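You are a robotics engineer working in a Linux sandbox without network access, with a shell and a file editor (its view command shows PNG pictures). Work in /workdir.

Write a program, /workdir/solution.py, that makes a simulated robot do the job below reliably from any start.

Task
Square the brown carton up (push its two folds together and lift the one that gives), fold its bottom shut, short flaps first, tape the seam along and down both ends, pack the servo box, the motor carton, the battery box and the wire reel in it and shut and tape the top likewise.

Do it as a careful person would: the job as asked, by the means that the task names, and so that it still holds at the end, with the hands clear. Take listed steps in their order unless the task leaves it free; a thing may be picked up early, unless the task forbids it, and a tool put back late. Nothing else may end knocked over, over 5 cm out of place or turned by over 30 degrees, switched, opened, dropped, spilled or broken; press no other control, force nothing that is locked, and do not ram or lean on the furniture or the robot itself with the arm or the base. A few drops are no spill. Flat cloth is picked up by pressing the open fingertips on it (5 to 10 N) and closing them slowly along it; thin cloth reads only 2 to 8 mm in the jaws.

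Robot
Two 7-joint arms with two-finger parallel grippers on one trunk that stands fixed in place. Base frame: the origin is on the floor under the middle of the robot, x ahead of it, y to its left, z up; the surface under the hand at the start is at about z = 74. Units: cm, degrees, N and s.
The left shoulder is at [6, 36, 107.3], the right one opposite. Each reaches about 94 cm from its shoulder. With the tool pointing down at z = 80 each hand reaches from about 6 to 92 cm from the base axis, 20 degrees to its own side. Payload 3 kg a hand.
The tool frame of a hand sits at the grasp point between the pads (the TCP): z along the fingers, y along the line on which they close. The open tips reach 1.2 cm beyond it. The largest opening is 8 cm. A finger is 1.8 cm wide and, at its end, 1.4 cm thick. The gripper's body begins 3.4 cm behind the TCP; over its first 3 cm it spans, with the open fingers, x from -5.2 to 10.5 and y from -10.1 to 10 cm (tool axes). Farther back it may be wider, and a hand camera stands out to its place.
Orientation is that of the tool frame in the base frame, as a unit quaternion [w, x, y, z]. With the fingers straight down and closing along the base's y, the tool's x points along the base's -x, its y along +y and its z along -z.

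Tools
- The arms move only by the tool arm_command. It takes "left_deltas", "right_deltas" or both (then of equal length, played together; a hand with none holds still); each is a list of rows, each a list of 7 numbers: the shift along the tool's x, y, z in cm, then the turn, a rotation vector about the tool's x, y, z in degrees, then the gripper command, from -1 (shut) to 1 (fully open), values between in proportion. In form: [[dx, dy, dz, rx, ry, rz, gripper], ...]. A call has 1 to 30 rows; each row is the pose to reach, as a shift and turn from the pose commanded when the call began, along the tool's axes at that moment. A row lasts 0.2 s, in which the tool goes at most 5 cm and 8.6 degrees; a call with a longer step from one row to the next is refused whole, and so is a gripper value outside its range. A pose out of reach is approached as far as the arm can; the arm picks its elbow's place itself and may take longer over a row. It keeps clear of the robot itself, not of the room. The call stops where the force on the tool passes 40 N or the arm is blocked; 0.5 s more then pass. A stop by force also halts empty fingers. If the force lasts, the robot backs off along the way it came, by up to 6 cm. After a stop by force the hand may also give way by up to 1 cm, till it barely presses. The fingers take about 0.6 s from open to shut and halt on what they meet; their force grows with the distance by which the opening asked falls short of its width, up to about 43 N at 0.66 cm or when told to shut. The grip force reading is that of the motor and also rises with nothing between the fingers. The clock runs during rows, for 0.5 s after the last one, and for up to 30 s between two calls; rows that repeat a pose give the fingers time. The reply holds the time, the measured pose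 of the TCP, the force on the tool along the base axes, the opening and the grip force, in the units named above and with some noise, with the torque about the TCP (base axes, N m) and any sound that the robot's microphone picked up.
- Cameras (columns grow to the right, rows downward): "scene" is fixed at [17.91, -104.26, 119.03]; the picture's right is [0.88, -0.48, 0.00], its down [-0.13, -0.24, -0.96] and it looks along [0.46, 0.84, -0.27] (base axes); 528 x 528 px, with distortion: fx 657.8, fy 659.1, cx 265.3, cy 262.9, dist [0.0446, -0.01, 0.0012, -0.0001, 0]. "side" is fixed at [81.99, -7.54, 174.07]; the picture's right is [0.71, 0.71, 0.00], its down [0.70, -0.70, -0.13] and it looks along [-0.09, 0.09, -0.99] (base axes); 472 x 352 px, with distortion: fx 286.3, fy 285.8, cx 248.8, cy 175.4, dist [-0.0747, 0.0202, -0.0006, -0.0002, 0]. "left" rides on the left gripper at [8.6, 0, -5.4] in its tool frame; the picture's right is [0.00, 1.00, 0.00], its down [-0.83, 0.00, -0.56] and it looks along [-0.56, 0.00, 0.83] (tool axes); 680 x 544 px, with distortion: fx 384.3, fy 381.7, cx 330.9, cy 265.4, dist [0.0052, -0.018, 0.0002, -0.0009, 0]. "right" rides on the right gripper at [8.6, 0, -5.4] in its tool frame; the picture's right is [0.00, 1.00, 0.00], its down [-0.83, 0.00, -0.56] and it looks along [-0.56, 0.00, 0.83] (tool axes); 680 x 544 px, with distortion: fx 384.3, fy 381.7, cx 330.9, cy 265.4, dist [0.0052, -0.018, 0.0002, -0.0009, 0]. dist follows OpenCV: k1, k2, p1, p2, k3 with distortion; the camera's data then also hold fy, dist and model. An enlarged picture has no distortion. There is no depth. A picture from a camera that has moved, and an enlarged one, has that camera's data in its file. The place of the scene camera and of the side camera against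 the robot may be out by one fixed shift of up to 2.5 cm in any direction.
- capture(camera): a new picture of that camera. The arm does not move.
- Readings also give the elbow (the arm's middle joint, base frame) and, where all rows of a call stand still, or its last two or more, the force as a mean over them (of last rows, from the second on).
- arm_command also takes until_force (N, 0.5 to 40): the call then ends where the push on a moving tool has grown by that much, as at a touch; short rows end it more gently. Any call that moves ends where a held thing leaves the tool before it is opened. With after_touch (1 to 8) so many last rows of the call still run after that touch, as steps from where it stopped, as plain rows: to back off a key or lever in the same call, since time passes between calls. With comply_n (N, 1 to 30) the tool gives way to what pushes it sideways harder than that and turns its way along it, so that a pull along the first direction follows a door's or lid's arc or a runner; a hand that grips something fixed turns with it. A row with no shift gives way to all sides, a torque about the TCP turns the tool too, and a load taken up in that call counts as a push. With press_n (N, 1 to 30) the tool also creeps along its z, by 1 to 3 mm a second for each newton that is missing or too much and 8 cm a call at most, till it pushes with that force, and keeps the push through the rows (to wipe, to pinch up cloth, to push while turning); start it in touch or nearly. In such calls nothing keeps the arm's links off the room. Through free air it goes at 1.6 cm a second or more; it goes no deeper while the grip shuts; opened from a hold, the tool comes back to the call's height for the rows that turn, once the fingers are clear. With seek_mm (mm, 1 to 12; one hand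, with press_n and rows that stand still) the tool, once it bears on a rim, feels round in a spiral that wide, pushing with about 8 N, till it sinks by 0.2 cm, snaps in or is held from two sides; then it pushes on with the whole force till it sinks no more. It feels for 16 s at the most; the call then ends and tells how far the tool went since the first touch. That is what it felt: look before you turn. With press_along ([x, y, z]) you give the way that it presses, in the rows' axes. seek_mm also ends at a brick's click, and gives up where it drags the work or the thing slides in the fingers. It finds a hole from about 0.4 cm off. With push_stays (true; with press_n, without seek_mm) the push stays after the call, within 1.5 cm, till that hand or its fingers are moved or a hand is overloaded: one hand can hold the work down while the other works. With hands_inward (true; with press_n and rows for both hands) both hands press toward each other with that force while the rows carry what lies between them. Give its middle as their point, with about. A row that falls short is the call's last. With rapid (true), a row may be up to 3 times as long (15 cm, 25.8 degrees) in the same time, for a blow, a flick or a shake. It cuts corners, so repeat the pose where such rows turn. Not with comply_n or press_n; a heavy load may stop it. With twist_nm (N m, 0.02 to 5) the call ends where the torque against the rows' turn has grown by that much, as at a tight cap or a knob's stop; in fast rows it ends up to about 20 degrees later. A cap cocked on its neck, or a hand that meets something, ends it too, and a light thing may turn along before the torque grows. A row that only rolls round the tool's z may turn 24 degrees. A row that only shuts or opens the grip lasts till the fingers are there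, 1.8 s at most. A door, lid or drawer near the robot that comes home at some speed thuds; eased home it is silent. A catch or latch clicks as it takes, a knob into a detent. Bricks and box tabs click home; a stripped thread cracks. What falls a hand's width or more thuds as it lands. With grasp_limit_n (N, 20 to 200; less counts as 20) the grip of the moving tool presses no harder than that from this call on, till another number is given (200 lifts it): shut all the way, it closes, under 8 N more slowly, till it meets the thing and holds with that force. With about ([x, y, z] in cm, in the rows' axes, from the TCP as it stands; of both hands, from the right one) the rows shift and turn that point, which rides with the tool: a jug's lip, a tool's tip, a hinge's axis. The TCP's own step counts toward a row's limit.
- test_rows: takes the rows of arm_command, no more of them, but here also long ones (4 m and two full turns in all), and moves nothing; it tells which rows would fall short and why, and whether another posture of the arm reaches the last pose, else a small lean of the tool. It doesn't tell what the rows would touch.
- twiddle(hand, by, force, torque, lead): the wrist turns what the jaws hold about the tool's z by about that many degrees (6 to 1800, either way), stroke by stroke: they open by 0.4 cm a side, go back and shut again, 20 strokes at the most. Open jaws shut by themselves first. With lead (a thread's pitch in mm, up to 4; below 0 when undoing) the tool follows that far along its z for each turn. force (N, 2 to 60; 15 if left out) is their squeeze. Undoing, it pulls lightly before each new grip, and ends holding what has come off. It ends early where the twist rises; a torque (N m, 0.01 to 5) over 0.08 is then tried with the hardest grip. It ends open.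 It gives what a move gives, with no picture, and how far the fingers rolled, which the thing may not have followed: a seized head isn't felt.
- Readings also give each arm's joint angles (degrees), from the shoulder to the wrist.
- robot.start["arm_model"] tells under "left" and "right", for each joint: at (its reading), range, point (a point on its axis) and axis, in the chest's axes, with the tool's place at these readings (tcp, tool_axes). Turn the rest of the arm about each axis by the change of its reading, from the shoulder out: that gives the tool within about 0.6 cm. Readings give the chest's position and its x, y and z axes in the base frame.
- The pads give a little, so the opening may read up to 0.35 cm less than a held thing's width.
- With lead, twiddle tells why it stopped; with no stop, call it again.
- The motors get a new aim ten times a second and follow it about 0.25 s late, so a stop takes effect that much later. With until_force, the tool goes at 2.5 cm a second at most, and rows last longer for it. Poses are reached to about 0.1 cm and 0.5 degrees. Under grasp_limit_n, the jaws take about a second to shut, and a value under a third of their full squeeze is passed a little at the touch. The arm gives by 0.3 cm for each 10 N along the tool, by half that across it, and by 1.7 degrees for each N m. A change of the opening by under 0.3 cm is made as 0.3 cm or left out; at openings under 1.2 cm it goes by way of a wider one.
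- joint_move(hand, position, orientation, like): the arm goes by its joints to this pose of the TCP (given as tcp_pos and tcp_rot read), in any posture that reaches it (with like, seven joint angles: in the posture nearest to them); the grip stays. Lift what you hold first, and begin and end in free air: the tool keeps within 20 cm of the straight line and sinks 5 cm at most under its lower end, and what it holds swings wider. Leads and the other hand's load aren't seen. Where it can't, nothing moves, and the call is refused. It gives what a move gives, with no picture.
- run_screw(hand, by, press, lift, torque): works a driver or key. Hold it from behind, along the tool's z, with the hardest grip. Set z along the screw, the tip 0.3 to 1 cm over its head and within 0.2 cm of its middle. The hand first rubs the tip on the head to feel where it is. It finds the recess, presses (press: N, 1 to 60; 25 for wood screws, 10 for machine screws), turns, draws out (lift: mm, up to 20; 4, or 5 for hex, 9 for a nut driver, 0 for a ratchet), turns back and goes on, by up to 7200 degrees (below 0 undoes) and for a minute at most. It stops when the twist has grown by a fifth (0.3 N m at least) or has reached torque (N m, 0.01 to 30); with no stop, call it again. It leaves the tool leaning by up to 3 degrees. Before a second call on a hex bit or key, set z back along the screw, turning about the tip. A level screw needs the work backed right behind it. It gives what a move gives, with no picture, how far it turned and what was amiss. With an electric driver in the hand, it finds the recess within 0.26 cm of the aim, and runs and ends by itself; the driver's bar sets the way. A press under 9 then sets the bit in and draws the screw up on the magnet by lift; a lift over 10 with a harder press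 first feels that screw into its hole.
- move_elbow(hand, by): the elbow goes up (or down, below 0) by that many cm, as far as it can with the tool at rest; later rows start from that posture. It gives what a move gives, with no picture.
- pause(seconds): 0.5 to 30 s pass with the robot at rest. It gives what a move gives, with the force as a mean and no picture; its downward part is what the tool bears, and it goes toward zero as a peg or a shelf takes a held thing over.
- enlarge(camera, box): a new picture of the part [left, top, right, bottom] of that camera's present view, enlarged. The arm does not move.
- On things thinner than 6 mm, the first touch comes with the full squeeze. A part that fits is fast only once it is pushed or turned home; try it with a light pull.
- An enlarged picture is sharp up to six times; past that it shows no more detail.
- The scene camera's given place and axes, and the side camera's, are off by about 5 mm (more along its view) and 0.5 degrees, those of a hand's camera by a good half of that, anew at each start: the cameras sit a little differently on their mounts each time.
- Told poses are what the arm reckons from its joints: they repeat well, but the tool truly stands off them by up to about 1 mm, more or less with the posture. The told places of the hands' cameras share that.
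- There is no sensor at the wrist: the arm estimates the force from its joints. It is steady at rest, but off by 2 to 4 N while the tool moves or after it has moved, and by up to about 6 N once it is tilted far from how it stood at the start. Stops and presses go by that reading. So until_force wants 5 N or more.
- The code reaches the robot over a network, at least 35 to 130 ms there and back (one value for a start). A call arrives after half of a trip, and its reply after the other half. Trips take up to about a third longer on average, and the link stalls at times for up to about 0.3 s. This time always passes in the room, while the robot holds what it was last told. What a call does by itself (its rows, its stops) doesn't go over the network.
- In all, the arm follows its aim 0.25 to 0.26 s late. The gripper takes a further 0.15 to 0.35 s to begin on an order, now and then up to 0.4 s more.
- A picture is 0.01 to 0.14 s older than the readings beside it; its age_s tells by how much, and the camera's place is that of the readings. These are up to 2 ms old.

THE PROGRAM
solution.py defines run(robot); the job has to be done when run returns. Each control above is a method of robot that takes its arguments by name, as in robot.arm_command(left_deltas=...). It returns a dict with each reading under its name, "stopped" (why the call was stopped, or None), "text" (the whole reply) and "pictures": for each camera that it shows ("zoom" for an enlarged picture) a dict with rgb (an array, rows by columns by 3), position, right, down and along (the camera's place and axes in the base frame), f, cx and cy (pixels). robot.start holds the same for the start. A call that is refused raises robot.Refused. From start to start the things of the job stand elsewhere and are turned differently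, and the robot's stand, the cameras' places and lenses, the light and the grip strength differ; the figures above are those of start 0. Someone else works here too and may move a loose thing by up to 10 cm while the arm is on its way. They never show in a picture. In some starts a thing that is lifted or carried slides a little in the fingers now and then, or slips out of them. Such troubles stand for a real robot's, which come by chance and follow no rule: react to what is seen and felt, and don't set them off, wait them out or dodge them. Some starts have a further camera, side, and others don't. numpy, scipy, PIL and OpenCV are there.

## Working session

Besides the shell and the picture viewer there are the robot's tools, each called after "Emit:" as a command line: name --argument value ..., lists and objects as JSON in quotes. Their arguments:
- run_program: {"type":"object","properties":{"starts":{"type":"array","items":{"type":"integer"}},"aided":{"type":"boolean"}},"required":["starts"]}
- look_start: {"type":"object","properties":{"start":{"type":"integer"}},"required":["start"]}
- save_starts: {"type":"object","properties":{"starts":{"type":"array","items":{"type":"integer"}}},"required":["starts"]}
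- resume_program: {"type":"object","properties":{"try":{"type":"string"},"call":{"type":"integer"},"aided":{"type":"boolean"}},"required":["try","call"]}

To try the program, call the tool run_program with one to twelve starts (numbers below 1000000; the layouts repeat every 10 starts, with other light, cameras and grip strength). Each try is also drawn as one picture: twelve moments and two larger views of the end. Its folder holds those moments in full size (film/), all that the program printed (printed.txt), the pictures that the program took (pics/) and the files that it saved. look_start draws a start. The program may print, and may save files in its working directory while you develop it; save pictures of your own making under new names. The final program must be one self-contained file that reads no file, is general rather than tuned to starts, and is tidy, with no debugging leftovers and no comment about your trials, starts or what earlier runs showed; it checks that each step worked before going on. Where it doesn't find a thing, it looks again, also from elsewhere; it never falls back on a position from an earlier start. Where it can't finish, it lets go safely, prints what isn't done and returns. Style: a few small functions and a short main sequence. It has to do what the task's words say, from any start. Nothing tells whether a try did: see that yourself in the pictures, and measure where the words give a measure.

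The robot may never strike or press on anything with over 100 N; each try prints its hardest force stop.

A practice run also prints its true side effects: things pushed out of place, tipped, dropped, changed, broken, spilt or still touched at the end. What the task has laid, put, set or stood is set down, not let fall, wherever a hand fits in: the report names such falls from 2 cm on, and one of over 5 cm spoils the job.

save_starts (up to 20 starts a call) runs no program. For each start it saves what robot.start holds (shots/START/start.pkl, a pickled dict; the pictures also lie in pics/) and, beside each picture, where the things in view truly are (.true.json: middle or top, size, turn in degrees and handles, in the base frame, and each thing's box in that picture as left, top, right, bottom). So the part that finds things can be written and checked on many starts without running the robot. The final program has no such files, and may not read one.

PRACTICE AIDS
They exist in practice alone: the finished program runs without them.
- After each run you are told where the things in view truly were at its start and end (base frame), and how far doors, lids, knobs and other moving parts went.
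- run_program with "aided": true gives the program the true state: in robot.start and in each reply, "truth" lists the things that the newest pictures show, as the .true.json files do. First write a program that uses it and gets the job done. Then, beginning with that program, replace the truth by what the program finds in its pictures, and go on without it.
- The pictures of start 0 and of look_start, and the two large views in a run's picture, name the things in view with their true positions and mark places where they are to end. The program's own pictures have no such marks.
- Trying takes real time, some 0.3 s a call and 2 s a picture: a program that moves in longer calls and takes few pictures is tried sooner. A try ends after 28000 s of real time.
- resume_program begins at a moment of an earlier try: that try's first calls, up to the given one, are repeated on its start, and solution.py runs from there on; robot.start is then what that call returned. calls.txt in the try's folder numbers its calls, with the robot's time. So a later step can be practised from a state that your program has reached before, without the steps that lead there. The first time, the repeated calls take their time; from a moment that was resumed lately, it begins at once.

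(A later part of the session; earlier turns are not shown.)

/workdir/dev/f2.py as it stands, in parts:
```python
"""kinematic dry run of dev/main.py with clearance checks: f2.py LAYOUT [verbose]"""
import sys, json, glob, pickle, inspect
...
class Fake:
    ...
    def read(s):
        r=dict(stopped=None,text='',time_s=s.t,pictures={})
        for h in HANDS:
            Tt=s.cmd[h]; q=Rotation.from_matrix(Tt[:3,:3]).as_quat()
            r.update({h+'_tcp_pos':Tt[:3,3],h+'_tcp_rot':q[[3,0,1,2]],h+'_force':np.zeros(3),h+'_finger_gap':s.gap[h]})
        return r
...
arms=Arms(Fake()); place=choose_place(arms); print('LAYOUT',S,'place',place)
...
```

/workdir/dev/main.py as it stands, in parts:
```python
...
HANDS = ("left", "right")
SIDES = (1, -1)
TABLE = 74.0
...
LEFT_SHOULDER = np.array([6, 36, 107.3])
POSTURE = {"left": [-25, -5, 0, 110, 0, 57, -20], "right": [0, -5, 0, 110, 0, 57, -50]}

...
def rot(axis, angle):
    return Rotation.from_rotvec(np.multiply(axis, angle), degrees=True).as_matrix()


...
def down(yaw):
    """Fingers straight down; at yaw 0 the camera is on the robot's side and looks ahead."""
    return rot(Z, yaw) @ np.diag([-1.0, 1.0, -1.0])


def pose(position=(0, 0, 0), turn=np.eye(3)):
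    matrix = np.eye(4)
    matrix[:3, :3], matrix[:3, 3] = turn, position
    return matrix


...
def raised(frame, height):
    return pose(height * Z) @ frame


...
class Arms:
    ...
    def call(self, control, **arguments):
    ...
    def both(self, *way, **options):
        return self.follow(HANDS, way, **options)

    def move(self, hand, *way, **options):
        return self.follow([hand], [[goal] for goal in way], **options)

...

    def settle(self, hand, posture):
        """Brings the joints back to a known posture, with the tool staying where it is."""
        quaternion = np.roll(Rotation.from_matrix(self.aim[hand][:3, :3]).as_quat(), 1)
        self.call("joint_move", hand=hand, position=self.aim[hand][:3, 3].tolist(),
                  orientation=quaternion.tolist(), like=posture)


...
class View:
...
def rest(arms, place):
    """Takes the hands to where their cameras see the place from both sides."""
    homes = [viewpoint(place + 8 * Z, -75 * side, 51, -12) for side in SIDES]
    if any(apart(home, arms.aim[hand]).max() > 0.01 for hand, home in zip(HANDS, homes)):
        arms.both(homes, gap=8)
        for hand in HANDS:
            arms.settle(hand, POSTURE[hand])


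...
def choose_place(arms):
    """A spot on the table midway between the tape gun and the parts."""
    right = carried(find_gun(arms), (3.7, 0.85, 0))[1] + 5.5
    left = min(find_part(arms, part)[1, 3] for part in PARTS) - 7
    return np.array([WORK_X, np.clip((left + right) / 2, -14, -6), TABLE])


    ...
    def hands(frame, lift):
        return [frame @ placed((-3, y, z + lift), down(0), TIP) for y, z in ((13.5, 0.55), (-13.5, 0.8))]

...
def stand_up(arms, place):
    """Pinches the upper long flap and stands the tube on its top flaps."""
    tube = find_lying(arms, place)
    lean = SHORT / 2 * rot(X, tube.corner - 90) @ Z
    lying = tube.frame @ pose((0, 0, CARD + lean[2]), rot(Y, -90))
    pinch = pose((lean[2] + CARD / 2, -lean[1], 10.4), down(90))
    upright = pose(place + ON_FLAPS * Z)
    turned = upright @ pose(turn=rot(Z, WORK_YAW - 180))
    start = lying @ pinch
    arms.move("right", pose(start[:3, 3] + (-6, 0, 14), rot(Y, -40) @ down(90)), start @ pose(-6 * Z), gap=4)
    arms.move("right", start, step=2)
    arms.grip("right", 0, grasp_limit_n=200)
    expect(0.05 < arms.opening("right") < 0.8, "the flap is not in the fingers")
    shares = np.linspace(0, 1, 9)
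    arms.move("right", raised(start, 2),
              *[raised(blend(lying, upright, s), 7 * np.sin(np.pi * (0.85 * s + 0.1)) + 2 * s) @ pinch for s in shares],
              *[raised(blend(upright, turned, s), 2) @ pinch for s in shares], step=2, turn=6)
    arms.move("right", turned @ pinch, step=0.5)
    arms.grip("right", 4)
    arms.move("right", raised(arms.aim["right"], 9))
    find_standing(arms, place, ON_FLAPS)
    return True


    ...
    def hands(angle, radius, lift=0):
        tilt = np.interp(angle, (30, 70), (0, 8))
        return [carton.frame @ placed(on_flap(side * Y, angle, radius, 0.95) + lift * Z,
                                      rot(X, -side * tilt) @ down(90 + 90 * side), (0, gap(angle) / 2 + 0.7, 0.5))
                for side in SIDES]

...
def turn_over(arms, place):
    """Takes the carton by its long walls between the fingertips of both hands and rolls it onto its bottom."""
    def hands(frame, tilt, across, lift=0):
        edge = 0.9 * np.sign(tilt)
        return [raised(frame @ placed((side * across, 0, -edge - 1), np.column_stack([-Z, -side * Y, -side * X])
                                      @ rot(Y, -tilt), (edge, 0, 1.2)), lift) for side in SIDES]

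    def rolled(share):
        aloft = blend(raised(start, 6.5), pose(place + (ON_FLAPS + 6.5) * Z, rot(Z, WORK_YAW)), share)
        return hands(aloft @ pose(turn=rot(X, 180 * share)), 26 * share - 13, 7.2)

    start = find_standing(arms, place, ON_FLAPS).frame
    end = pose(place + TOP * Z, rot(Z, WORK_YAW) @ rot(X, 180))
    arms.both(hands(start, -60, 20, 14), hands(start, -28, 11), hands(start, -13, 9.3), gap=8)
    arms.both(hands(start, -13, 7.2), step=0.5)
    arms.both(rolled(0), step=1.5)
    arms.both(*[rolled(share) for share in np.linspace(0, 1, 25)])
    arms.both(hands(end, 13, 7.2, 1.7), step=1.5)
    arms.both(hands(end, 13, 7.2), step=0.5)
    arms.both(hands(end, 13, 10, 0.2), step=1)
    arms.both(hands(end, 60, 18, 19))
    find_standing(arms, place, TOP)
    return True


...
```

```bash
cd /workdir && python3 - <<'EOF'
s=open('dev/main.py').read()
s=s.replace('''POSTURE = {"left": [-25, -5, 0, 110, 0, 57, -20], "right": [0, -5, 0, 110, 0, 57, -50]}''',
'''POSTURE = {"left": [20, 0, 0, 100, 10, 73, -56], "right": [9, -5, 0, 106, 11, 75, -68],
           "pinch": [20, 5, 30, 145, -110, 70, 70]}''')
s=s.replace('''    def settle(self, hand, posture):
        """Brings the joints back to a known posture, with the tool staying where it is."""
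        quaternion = np.roll(Rotation.from_matrix(self.aim[hand][:3, :3]).as_quat(), 1)
        self.call("joint_move", hand=hand, position=self.aim[hand][:3, 3].tolist(),
                  orientation=quaternion.tolist(), like=posture)
''','''    def settle(self, hand, goal, posture):
        """Goes to the goal by the joints, to end in a known posture."""
        quaternion = np.roll(Rotation.from_matrix(goal[:3, :3]).as_quat(), 1)
        self.call("joint_move", hand=hand, position=goal[:3, 3].tolist(), orientation=quaternion.tolist(), like=posture)
        self.aim[hand] = goal
''')
s=s.replace('''        for hand in HANDS:
            arms.settle(hand, POSTURE[hand])''','''        for hand, home in zip(HANDS, homes):
            arms.settle(hand, home, POSTURE[hand])''')
s=s.replace('''    arms.move("right", pose(start[:3, 3] + (-6, 0, 14), rot(Y, -40) @ down(90)), start @ pose(-6 * Z), gap=4)
''','''    arms.move("left", pose((56, 30, TABLE + 40), down(-45)))
    arms.settle("right", raised(start @ pose(-7 * Z), 15), POSTURE["pinch"])
    arms.move("right", start @ pose(-6 * Z), gap=4)
''')
s=s.replace('''    arms.both(hands(end, 60, 18, 19))
''','''    arms.both(hands(end, 60, 18, 19), [pose(place + (-4, 22 * side, 36), down(0)) for side in SIDES])
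''')
s=s.replace("np.clip((left + right) / 2, -14, -6)","np.clip((left + right) / 2, -14, 0)")
open('dev/main.py','w').write(s)
EOF
for s in 0 4 1 6; do python3 dev/f2.py $s 1 2>&1 | cut -c1-250; done
```

```text
    find_part:367 l MISS -4.4 ; l[79.9  9.8 90.4] q[ 30.  56. -13.  58.  -2.  78. -53.]
    find_part:367 l MISS -0.3 ; l[ 74.9  28.6 113.1] q[ 23.  34. -19.  63.  -5.  91. -69.]
LAYOUT 0 place [ 64.5 -13.8  74. ]
    square_up:419 l finger tray 1.0 ; l[64.5  7.  77.4] q[ 32.  43.  -6. 104.  30.  31.  92.] r[ 64.5 -34.8  77.8] q[  4.  36.  -6. 115.  41.  37.  55.]
    square_up:420 l finger tray 0.3 ; r handle -0.1 49; l[64.5  7.  75.4] q[ 31.  45.  -6. 103.  30.  30.  91.] r[ 64.5 -34.8  75.8] q[  3.  38.  -5. 114.  42.  36.  53.]
    square_up:421 l finger tray 0.6 ; r handle -0.1 49; l[64.5  4.9 75.4] q[ 33.  46.  -6. 101.  30.  30.  93.] r[ 64.5 -32.7  75.7] q[  5.  38.  -4. 114.  42.  35.  55.]
    square_up:422 r handle 0.7 47; l[64.5 -4.8 86.8] q[ 18.  39.  15. 100.  53.  33.  75.] r[ 64.5 -32.8  88.9] q[ -2.  24.  -3. 115.  46.  54.  53.]
    square_up:425 l table 1.1 49; l[64.5 -1.7 76.9] q[ 4. 54. 25. 96. 72. 36. 44.] r[ 64.5 -28.1  89.7] q[  1.  23.  -1. 116.  48.  52.  56.]
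    square_up:428 l table 1.1 45; l motor carton 0.7 79; l tray 0.4 47; l[64.5  0.8 76.9] q[ 2. 53. 24. 99. 72. 37. 43.] r[ 64.5 -30.1  91.2] q[ -0.  21.  -2. 116.  46.  54.  56.]
    fold_longs:507 arms 1.6 ; l[ 65.6 -10.9  92.9] q[ 20.  45.  18.  78.  19.  53. -88.] r[ 63.4 -16.8  92.9] q[  6.  16.  10. 124.  42.  30. -90.]
    tape:603 r roll 0.7 6; r[ 72.8 -41.7  76.9] q[  5.  47. -11.  97.  13.  38.   1.]
    tape:604 r roll 0.7 6; r[ 72.8 -41.7  76.9] q[  5.  47. -11.  97.  13.  38.   1.]
    tape:612 r roll 0.8 6; r[ 72.8 -41.7  77. ] q[  8.  47. -14.  96.  17.  38.  -1.]
    tape:613 r roll 0.8 6; r[ 72.8 -41.7  77. ] q[  8.  47. -14.  96.  17.  38.  -1.]
    find_part:367 l MISS -4.5 ; l[79.9  9.8 90.4] q[ 26.  76. -13.  23.  -0.  95. -54.]
    pack:653 l MISS -36.7 ; l LIMIT 0.0 [ 22.  89. -13.   6.  -1.  98. -82.]; l table -1.5 32; l tray -2.3 79; l servo box -3.3 79; l motor carton -3.8 79; l battery box -1.3 79; l wire reel -3.7 79; l[78.6 14.7 81.5] q[  15.   99.   -4.    6.    1. 
    pack:654 l LIMIT 0.0 [  15.   99.   -4.    6.    1.  109. -157.]; l MISS -23.2 ; l table -1.5 8; l tray -2.2 79; l servo box -3.6 79; l motor carton -2.8 79; l battery box -0.3 79; l wire reel -1.4 2; l[78.6 14.7 77.5] q[  15.   99.   -4.    6.  
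    pack:655 l LIMIT 0.0 [  15.   99.   -4.    6.    0.  103. -157.]; l MISS -19.3 ; l table -1.4 62; l tray -2.0 79; l servo box -3.7 79; l motor carton -1.6 79; l battery box 0.2 79; l wire reel -1.1 1; l[78.6 14.7 77.5] q[  15.   99.   -4.    6.  
    pack:657 l LIMIT 0.0 [  15.   99.   -4.    6.    0.  109. -157.]; l MISS -33.5 ; l table -1.5 8; l tray -2.3 79; l servo box -3.1 79; l motor carton -4.0 79; l battery box -0.2 79; l wire reel -1.7 79; l[78.6 14.7 87.5] q[  15.   99.   -3.    6. 
    pack:667 l LIMIT 0.0 [  15.   99.   -3.    6.    1.  126. -151.]; l MISS -39.8 ; l table -1.5 17; l tray -2.0 79; l motor carton -4.1 79; l wire reel -1.4 79; l[ 65.1 -12.3  96.5] q[ 46.  77. -14.  10.  -7. 102. -69.]
    pack:668 l LIMIT 0.0 [ 46.  82. -14.   6.  -6. 101. -68.]; l MISS -18.3 ; l table -1.4 21; l[ 65.7 -10.4  82.5] q[ 42.  99. -14.   6.  -7. 101. -67.]
    pack:669 l LIMIT 0.0 [ 43.  98. -14.   6.  -6.  96. -67.]; l MISS -11.0 ; l table -0.7 10; l[ 65.7 -10.4  77.9] q[ 43.  97. -14.   6.  -6.  92. -66.]
    pack:670 l LIMIT 0.0 [ 43.  97. -14.   6.  -6.  92. -66.]; l MISS -6.0 ; l[ 65.7 -10.4  77.9] q[ 43.  97. -14.   6.  -6.  92. -66.]
    pack:671 l LIMIT 0.0 [ 44.  96. -14.   6.  -6.  94. -66.]; l MISS -7.5 ; l[ 65.1 -12.3  96.5] q[ 46.  77. -14.  10.  -7. 102. -69.]
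    rest:289 l LIMIT 0.0 [ 41.  90. -12.   6.  -5. 119. -67.]; l MISS -57.1 ; l table -1.5 32; l tray 0.1 43; l[ 59.8   3.8 121.3] q[ 28.  98.   5.   6.  21. 170. -27.] r[ 59.8 -31.5 121.3] q[  5.  -6.  -4. 106.  11.  77. -76.]
    fold_longs:507 arms 1.6 ; l[ 65.6 -10.9  85.6] q[ 25.  51.  11.  78.  25.  49. -94.] r[ 63.4 -16.8  85.6] q[  14.   25.    3.  122.   55.   26. -102.]
    tape:603 r roll 0.7 6; r[ 72.8 -41.7  76.9] q[  5.  47. -11.  97.  13.  38.   1.]
    tape:604 r roll 0.7 6; r[ 72.8 -41.7  76.9] q[  5.  47. -11.  97.  13.  38.   1.]
    tape:612 r roll 0.8 6; r[ 72.8 -41.7  77. ] q[  6.  47. -12.  97.  14.  38.   1.]
    tape:613 r roll 0.8 6; r[ 72.8 -41.7  77. ] q[  6.  47. -12.  97.  14.  38.   1.]
time 518
LAYOUT 4 place [64.5  0.  74. ]
    bring:388 r roll -0.2 0; l[61.5 13.5 75.8] q[ 22.  39.   0. 114.  -1.  27.  23.] r[ 61.5 -13.5  76. ] q[ 28.  39.  -6. 114.   7.  28.  17.]
    square_up:419 r roll 0.7 9; l[64.5 20.8 77.4] q[ 19.  37.  -5. 114.  31.  30.  78.] r[ 64.5 -20.9  77.8] q[ 13.  37.  -0. 114.  40.  31.  68.]
    square_up:420 r roll -1.3 10; r handle 0.8 49; l[64.5 20.8 75.4] q[ 19.  40.  -4. 113.  32.  28.  77.] r[ 64.5 -20.9  75.8] q[ 12.  39.   1. 113.  41.  30.  66.]
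    square_up:421 r handle 1.0 49; r roll -1.4 10; l[64.5 18.7 75.4] q[ 20.  40.  -4. 112.  32.  28.  79.] r[ 64.5 -18.8  75.7] q[ 14.  40.   1. 112.  41.  29.  68.]
    square_up:422 r roll -0.5 10; l[64.5  9.  86.8] q[  6.  31.  14. 111.  55.  39.  62.] r[ 64.5 -18.9  88.9] q[  5.  25.   5. 116.  49.  45.  62.]
    square_up:425 l table 1.1 49; l[64.5 12.1 76.9] q[ -5.  47.  18. 106.  70.  47.  38.] r[ 64.5 -14.2  89.7] q[  8.  25.   6. 114.  49.  43.  66.]
    square_up:428 l table 1.1 45; l motor carton 1.0 79; l[64.5 14.6 76.9] q[ -6.  47.  17. 107.  69.  49.  37.] r[ 64.5 -16.2  91.2] q[  7.  23.   5. 115.  48.  45.  66.]
    fold_shorts:482 r MISS -0.7 ; r LIMIT 2.0 [ 23.  77.   2.   8.  -1.  95. -47.]; l[50.2  5.2 96.8] q[ 27.   6.   8. 127.  -1.  47. -74.] r[78.8 -5.2 96.8] q[ 23.  77.   2.   8.  -1.  95. -47.]
    fold_shorts:483 r LIMIT 0.0 [ 23.  79.   2.   6.  -2.  96. -47.]; r MISS -40.2 ; r table -1.5 47; l[52.1  4.5 88.5] q[ 29.  16.   6. 131.  -8.  26. -69.] r[76.9 -4.5 88.5] q[ 22.  84.   4.   8.   1.  95. -47.]
    fold_shorts:485 r LIMIT 0.0 [ 23.  85.   4.   6.   1.  97. -47.]; r MISS -4.2 ; l[ 52.4   4.4 103.2] q[ 28.   1.   7. 125.  -3.  46. -73.] r[ 76.6  -4.4 103.2] q[ 20.  57.   7.  36.  -0.  93. -46.]
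    fold_longs:507 arms 1.6 ; l[65.6  3.  92.9] q[  14.   32.   11.   97.   28.   53. -104.] r[63.4 -3.  92.9] q[ 11.  24.  19. 116.  30.  23. -69.]
    tape:603 r roll 0.7 6; r[ 70.  -29.1  76.9] q[ 12.  43.  -6. 104.   7.  34.  -2.]
    tape:604 r roll 0.7 6; r[ 70.  -29.1  76.9] q[ 12.  43.  -6. 104.   7.  34.  -2.]
    tape:612 r roll 0.8 6; r[ 70.  -29.1  77. ] q[ 16.  43. -10. 104.  12.  34.  -4.]
    tape:613 r roll 0.8 6; r[ 70.  -29.1  77. ] q[ 16.  43. -10. 104.  12.  34.  -4.]
    fold_longs:507 arms 1.6 ; l[65.6  3.  85.6] q[  20.   39.    5.   96.   34.   49. -111.] r[63.4 -3.  85.6] q[ 22.  32.   8. 113.  46.  19. -83.]
    tape:603 r roll 0.7 6; r[ 70.  -29.1  76.9] q[ 12.  43.  -6. 104.   7.  34.  -2.]
    tape:604 r roll 0.7 6; r[ 70.  -29.1  76.9] q[ 12.  43.  -6. 104.   7.  34.  -2.]
    tape:612 r roll 0.8 6; r[ 70.  -29.1  77. ] q[ 13.  43.  -7. 104.   9.  34.  -2.]
    tape:613 r roll 0.8 6; r[ 70.  -29.1  77. ] q[ 13.  43.  -7. 104.   9.  34.  -2.]
time 513
LAYOUT 1 place [64.5 -5.6 74. ]
    square_up:419 r roll 0.7 10; l[64.5 15.2 77.4] q[ 24.  39.  -5. 111.  31.  30.  83.] r[ 64.5 -26.5  77.8] q[  9.  36.  -2. 115.  41.  33.  62.]
    square_up:420 r roll -0.0 10; l[64.5 15.2 75.4] q[ 23.  41.  -4. 110.  31.  28.  82.] r[ 64.5 -26.5  75.8] q[  8.  39.  -1. 114.  42.  32.  61.]
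    square_up:421 r roll 0.3 10; l[64.5 13.1 75.4] q[ 25.  42.  -5. 108.  31.  28.  85.] r[ 64.5 -24.4  75.7] q[ 10.  39.  -1. 114.  42.  31.  63.]
    square_up:425 l table 1.1 49; l[64.5  6.5 76.9] q[ -2.  49.  21. 103.  72.  42.  40.] r[ 64.5 -19.8  89.7] q[  5.  24.   4. 116.  49.  46.  62.]
    square_up:428 l table 1.1 45; l[64.5  9.  76.9] q[ -3.  48.  20. 104.  71.  44.  39.] r[ 64.5 -21.8  91.2] q[  4.  22.   3. 117.  48.  49.  62.]
    fold_longs:507 arms 1.6 ; l[65.6 -2.6 92.9] q[ 16.  37.  14.  91.  25.  52. -98.] r[63.4 -8.6 92.9] q[  9.  20.  16. 120.  36.  25. -78.]
    tape:603 r roll 0.7 6; r[ 67.2 -38.2  76.9] q[  5.  39.  -7. 111.   9.  30. -12.]
    tape:604 r roll 0.7 6; r[ 67.2 -38.2  76.9] q[  5.  39.  -7. 111.   9.  30. -12.]
    tape:612 r roll 0.8 6; r[ 67.2 -38.2  77. ] q[  9.  39. -11. 111.  14.  31. -15.]
    tape:613 r roll 0.8 6; r[ 67.2 -38.2  77. ] q[  9.  39. -11. 111.  14.  31. -15.]
    fold_longs:507 arms 1.6 ; l[65.6 -2.6 85.6] q[  22.   43.    7.   90.   31.   48. -104.] r[63.4 -8.6 85.6] q[ 19.  29.   7. 117.  51.  21. -91.]
    tape:603 r roll 0.7 6; r[ 67.2 -38.2  76.9] q[  5.  39.  -7. 111.   9.  30. -12.]
    tape:604 r roll 0.7 6; r[ 67.2 -38.2  76.9] q[  5.  39.  -7. 111.   9.  30. -12.]
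    tape:612 r roll 0.8 6; r[ 67.2 -38.2  77. ] q[  7.  39.  -8. 111.  11.  30. -13.]
    tape:613 r roll 0.8 6; r[ 67.2 -38.2  77. ] q[  7.  39.  -8. 111.  11.  30. -13.]
time 505
    find_gun:358 r LIMIT 0.0 [  4.  85. -14.   6.  -2. 111. -74.]; r MISS -18.5 ; r[ 85.2 -35.  101.1] q[  4.  85. -14.   6.  -2. 111. -74.]
    find_part:367 l MISS -8.1 ; l[85.7 29.6 90.2] q[ 10.  82. -14.  16.  -1.  95. -68.]
    find_part:367 l MISS -43.0 ; l LIMIT 0.0 [ 10.  78. -16.   6.  -1. 107. -69.]; l servo box 1.2 32; l[ 74.9  28.6 113.2] q[  5.  89. -16.   6.  -1. 150. -71.]
    find_part:367 l LIMIT 0.0 [  7.  86. -15.   6.  -0. 142. -70.]; l MISS -45.1 ; l table -1.4 9; l tray -0.9 79; l servo box -1.4 32; l battery box -3.0 79; l[74.9 21.3 90.3] q[ 10.  99. -14.   6.   1. 136. -60.]
    find_part:367 l LIMIT 0.0 [  9.  99. -14.   6.  -0. 139. -62.]; l MISS -45.9 ; l table -1.5 32; l tray -0.6 30; l servo box -0.9 43; l battery box -2.1 79; l[ 74.9  28.6 113.2] q[  8.  82. -15.   6.  -2. 141. -72.]
    find_part:367 l LIMIT 0.0 [  9.  81. -15.   6.  -1. 131. -70.]; l MISS -24.4 ; l[83.6 19.2 90.3] q[ 18.  82. -15.   9.   1.  97. -61.]
LAYOUT 6 place [64.5 -8.5 74. ]
    rest:289 l LIMIT 0.0 [ 15.  90. -13.   6.   3. 113. -59.]; l MISS -56.2 ; r LIMIT 0.0 [  4.  81. -12.   6.   1. 116. -73.]; r MISS -52.8 ; l table -1.5 7; l tray -1.2 79; l battery box -3.4 79; r table -1.5 23; r handle -3.3 79; r roll 0.1 68; l[
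    square_up:425 l table 1.1 49; l[64.5  3.6 76.9] q[  0.  51.  23. 101.  72.  40.  41.] r[ 64.5 -22.7  89.7] q[  4.  23.   2. 117.  49.  48.  60.]
    square_up:428 l table 1.1 45; l[64.5  6.1 76.9] q[ -2.  50.  22. 103.  71.  41.  40.] r[ 64.5 -24.7  91.2] q[  2.  21.   1. 117.  47.  51.  60.]
    fold_longs:507 arms 1.6 ; l[65.6 -5.5 92.9] q[ 18.  39.  15.  87.  23.  52. -95.] r[ 63.4 -11.5  92.9] q[  8.  19.  14. 122.  39.  27. -83.]
    find_gun:358 r MISS -5.2 ; r[ 85.2 -35.  101.1] q[  7.  72. -15.  17.  -1. 101. -74.]
    tape:602 r MISS -4.2 ; r[ 80.1 -40.   81.9] q[  9.  54. -17.  75.  17.  53.   5.]
    tape:603 r roll 0.7 6; r[ 80.1 -40.   76.9] q[  8.  60. -16.  73.  18.  50.   5.]
    tape:604 r roll 0.7 6; r[ 80.1 -40.   76.9] q[  8.  60. -16.  73.  18.  50.   5.]
    tape:612 r roll 0.8 6; r[ 80.1 -40.   77. ] q[ 11.  60. -20.  73.  22.  51.   3.]
    tape:613 r roll 0.8 6; r[ 80.1 -40.   77. ] q[ 11.  60. -20.  73.  22.  51.   3.]
    find_part:367 l MISS -4.4 ; l[85.7 29.6 90.2] q[ 11.  80. -15.  17.   0.  93. -68.]
    pack:653 l LIMIT 0.0 [  8.  86. -16.   6.  -2.  91. -80.]; l MISS -36.9 ; l table -1.5 32; l tray -1.5 79; l motor carton -0.2 31; l wall 1.3 63; l[84.4 34.5 81.1] q[ -0.  99. -14.   6.  -4. 101. -99.]
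    pack:654 l LIMIT 0.0 [  0.  99. -14.   6.  -5.  94. -98.]; l MISS -20.1 ; l table -1.5 19; l tray -0.8 79; l motor carton -1.8 79; l[84.4 34.5 77.1] q[  1.  99. -13.   6.  -5.  88. -98.]
    pack:655 l LIMIT 0.0 [  1.  99. -13.   6.  -6.  87. -98.]; l MISS -14.8 ; l table -1.4 8; l tray -0.6 4; l motor carton -1.9 79; l[84.4 34.5 77.1] q[  1.  99. -13.   6.  -6.  87. -98.]
    pack:657 l LIMIT 0.0 [  1.  99. -12.   6.  -6.  95. -99.]; l MISS -31.6 ; l table -1.4 32; l tray -1.5 79; l motor carton -1.1 79; l[84.4 34.5 87.1] q[   0.   99.  -11.    6.   -7.  110. -102.]
    pack:667 l LIMIT 0.0 [  1.  99. -10.   6.  -6. 123. -97.]; l MISS -37.5 ; l table -1.5 7; l tray -1.6 79; l battery box 0.1 79; l[64.  -9.9 95.6] q[ 30.  99.   3.   6.  33. 128. 119.]
    pack:668 l LIMIT 0.0 [ 30.  99.   1.   6.  31. 125. 119.]; l MISS -33.3 ; l table -1.5 13; l[ 63.3 -11.8  81.6] q[ 30.  99.  -3.   6.  30. 107. 113.]
    pack:669 l LIMIT 0.0 [ 30.  99.  -3.   6.  29. 103. 112.]; l MISS -17.0 ; l table -1.2 13; l[ 63.3 -11.8  77. ] q[ 31.  99.  -3.   6.  29.  99. 110.]
    pack:670 l LIMIT 0.0 [ 31.  99.  -4.   6.  29.  99. 110.]; l MISS -13.5 ; l table -1.3 13; l[ 63.3 -11.8  77. ] q[ 31.  99.  -4.   6.  29.  99. 110.]
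    pack:671 l LIMIT 0.0 [ 30.  99.  -3.   6.  30. 102. 111.]; l MISS -35.4 ; l table -1.5 3; l[64.  -9.9 95.6] q[ 28.  99.  -1.   6.  36. 126. 119.]
    rest:289 l LIMIT 0.0 [ 28.  99.  -1.   6.  35. 130. 117.]; l MISS -56.8 ; l table -1.5 2; l[ 59.8   9.1 121.3] q[ 21.  99.   0.   6.  31. 172. -20.] r[ 59.8 -26.1 121.3] q[  8.  -6.  -1. 106.  11.  76. -71.]
    find_part:367 l MISS -7.5 ; l[83.6 19.2 90.3] q[ 19.  78. -15.  23.   0.  95. -61.]
    pack:653 l LIMIT 0.0 [ 12.  95. -14.   6.   0. 100. -73.]; l MISS -35.6 ; l tray -2.0 79; l wire reel -1.0 79; l table -1.5 32; l[82.3 24.1 81.3] q[  7.  99. -11.   6.   1. 104. -85.]
    pack:654 l LIMIT 0.0 [  7.  99. -10.   6.   0.  99. -85.]; l MISS -20.2 ; l table -1.4 55; l tray -1.5 79; l wire reel -2.9 79; l[82.3 24.1 77.3] q[  8.  99. -10.   6.  -0.  93. -85.]
    pack:655 l LIMIT 0.0 [  8.  99. -10.   6.  -1.  93. -85.]; l MISS -15.7 ; l table -1.3 19; l tray -1.1 79; l wire reel -3.0 79; l[82.3 24.1 77.3] q[  8.  99. -10.   6.  -1.  93. -85.]
    pack:657 l LIMIT 0.0 [  8.  99.  -9.   6.  -1. 100. -85.]; l MISS -31.8 ; l table -1.4 55; l tray -2.1 79; l wire reel -2.2 79; l[82.3 24.1 87.3] q[  7.  99.  -9.   6.  -1. 114. -87.]
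    pack:667 l LIMIT 0.0 [  7.  99.  -7.   6.  -0. 126. -81.]; l MISS -42.2 ; l table -1.5 7; l tray -1.9 79; l[65.1 -6.8 99.3] q[ 37.  99. -10.   6.  -5. 140. -75.]
    pack:668 l LIMIT 0.0 [ 36.  99. -10.   6.  -5. 136. -75.]; l MISS -39.1 ; l table -1.5 31; l[65.8 -4.9 85.3] q[ 35.  99.  -8.   6.  -6. 123. -74.]
    pack:669 l LIMIT 0.0 [ 35.  99.  -8.   6.  -6. 120. -74.]; l MISS -24.8 ; l table -1.4 6; l[65.8 -4.9 80.7] q[ 35.  99.  -7.   6.  -6. 116. -74.]
    pack:670 l LIMIT 0.0 [ 35.  99.  -7.   6.  -6. 115. -74.]; l MISS -21.5 ; l table -1.3 18; l[65.8 -4.9 80.7] q[ 35.  99.  -7.   6.  -6. 115. -74.]
    pack:671 l LIMIT 0.0 [ 36.  99.  -7.   6.  -7. 118. -74.]; l MISS -41.7 ; l table -1.5 6; l[65.1 -6.8 99.3] q[ 38.  99.  -7.   6. -10. 139. -78.]
    rest:289 l LIMIT 0.0 [ 36.  99.  -5.   6.  -8. 147. -75.]; l MISS -57.2 ; l table -1.5 9; l[ 59.8   9.1 121.3] q[ 26.  99.   8.   6.  15. 175. -35.] r[ 59.8 -26.1 121.3] q[  8.  -6.  -1. 106.  11.  76. -71.]
    fold_longs:507 arms 1.6 ; l[65.6 -5.5 85.6] q[  23.   45.    9.   87.   29.   48. -101.] r[ 63.4 -11.5  85.6] q[ 17.  27.   6. 119.  53.  23. -95.]
    find_gun:358 r MISS -5.2 ; r[ 85.2 -35.  101.1] q[  7.  72. -15.  17.  -1. 101. -74.]
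    tape:602 r MISS -4.2 ; r[ 80.1 -40.   81.9] q[  9.  54. -17.  75.  17.  53.   5.]
    tape:603 r roll 0.7 6; r[ 80.1 -40.   76.9] q[  8.  60. -16.  73.  18.  50.   5.]
    tape:604 r roll 0.7 6; r[ 80.1 -40.   76.9] q[  8.  60. -16.  73.  18.  50.   5.]
    tape:612 r roll 0.8 6; r[ 80.1 -40.   77. ] q[  9.  60. -17.  73.  19.  50.   5.]
    tape:613 r roll 0.8 6; r[ 80.1 -40.   77. ] q[  9.  60. -17.  73.  19.  50.   5.]
time 512
```

```bash
cd /workdir && ls -la . dev tmp | head -120
```

```text
.:
total 64
drwxr-xr-x  9 agent agent  4096 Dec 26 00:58 .
drwxr-xr-x 22 root  root   4096 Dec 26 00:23 ..
drwxr-xr-x  2 agent agent  4096 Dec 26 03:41 __pycache__
drwxr-xr-x  3 agent agent  4096 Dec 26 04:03 dev
drwxr-xr-x  2 agent agent  4096 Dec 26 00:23 pics
drwxr-xr-x 37 agent agent  4096 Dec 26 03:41 runs
drwxr-xr-x 22 agent agent  4096 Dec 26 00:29 shots
-rw-r--r--  1 agent agent 20294 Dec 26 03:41 solution.py
drwxr-xr-x  3 agent agent  4096 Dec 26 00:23 start0
drwxr-xr-x  2 agent agent  4096 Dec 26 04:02 tmp

dev:
total 176
drwxr-xr-x 3 agent agent  4096 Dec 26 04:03 .
drwxr-xr-x 9 agent agent  4096 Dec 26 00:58 ..
drwxr-xr-x 2 agent agent  4096 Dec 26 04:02 __pycache__
-rw-r--r-- 1 agent agent 12916 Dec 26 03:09 e.py
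-rw-r--r-- 1 agent agent   773 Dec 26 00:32 e1.py
-rw-r--r-- 1 agent agent  9199 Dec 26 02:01 e2.py
-rw-r--r-- 1 agent agent 10195 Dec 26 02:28 e3.py
-rw-r--r-- 1 agent agent 12916 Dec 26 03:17 e4.py
-rw-r--r-- 1 agent agent  1757 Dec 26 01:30 emu.py
-rw-r--r-- 1 agent agent   590 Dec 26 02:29 f1.py
-rw-r--r-- 1 agent agent  7018 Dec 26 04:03 f2.py
-rw-r--r-- 1 agent agent  2369 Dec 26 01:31 fake.py
-rw-r--r-- 1 agent agent  1550 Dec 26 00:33 g1.py
-rw-r--r-- 1 agent agent  1007 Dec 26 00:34 g2.py
-rw-r--r-- 1 agent agent   843 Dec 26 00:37 g3.py
-rw-r--r-- 1 agent agent  1368 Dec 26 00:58 harness.py
-rw-r--r-- 1 agent agent   947 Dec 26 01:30 k2.py
-rw-r--r-- 1 agent agent  2026 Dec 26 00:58 kin.py
-rw-r--r-- 1 agent agent  5832 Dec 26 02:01 lib.py
-rw-r--r-- 1 agent agent  3315 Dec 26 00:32 lib0.py
-rw-r--r-- 1 agent agent 32594 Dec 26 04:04 main.py
-rwxr-xr-x 1 agent agent   181 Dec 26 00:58 mk.sh
-rw-r--r-- 1 agent agent   395 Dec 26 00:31 mont.py
-rw-r--r-- 1 agent agent  1298 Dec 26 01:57 s1.py
-rw-r--r-- 1 agent agent   635 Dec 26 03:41 tails.py

tmp:
total 10108
drwxr-xr-x 2 agent agent    4096 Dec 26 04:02 .
drwxr-xr-x 9 agent agent    4096 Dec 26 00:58 ..
-rw-r--r-- 1 agent agent     516 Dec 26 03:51 a.py
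-rw-r--r-- 1 agent agent 2528891 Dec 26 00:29 all_left.png
-rw-r--r-- 1 agent agent 2565147 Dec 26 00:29 all_right.png
-rw-r--r-- 1 agent agent 2852408 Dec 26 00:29 all_scene.png
-rw-r--r-- 1 agent agent    1533 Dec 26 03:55 c1.py
-rw-r--r-- 1 agent agent    1046 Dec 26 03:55 c2.py
-rw-r--r-- 1 agent agent   13066 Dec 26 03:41 e1.py
-rw-r--r-- 1 agent agent   11737 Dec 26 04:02 head.py
-rw-r--r-- 1 agent agent  633058 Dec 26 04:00 m.png
-rw-r--r-- 1 agent agent 1702609 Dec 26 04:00 m2.png
-rw-r--r-- 1 agent agent    1433 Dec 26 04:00 v1.py
-rw-r--r-- 1 agent agent    2335 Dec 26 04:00 v2.py
```

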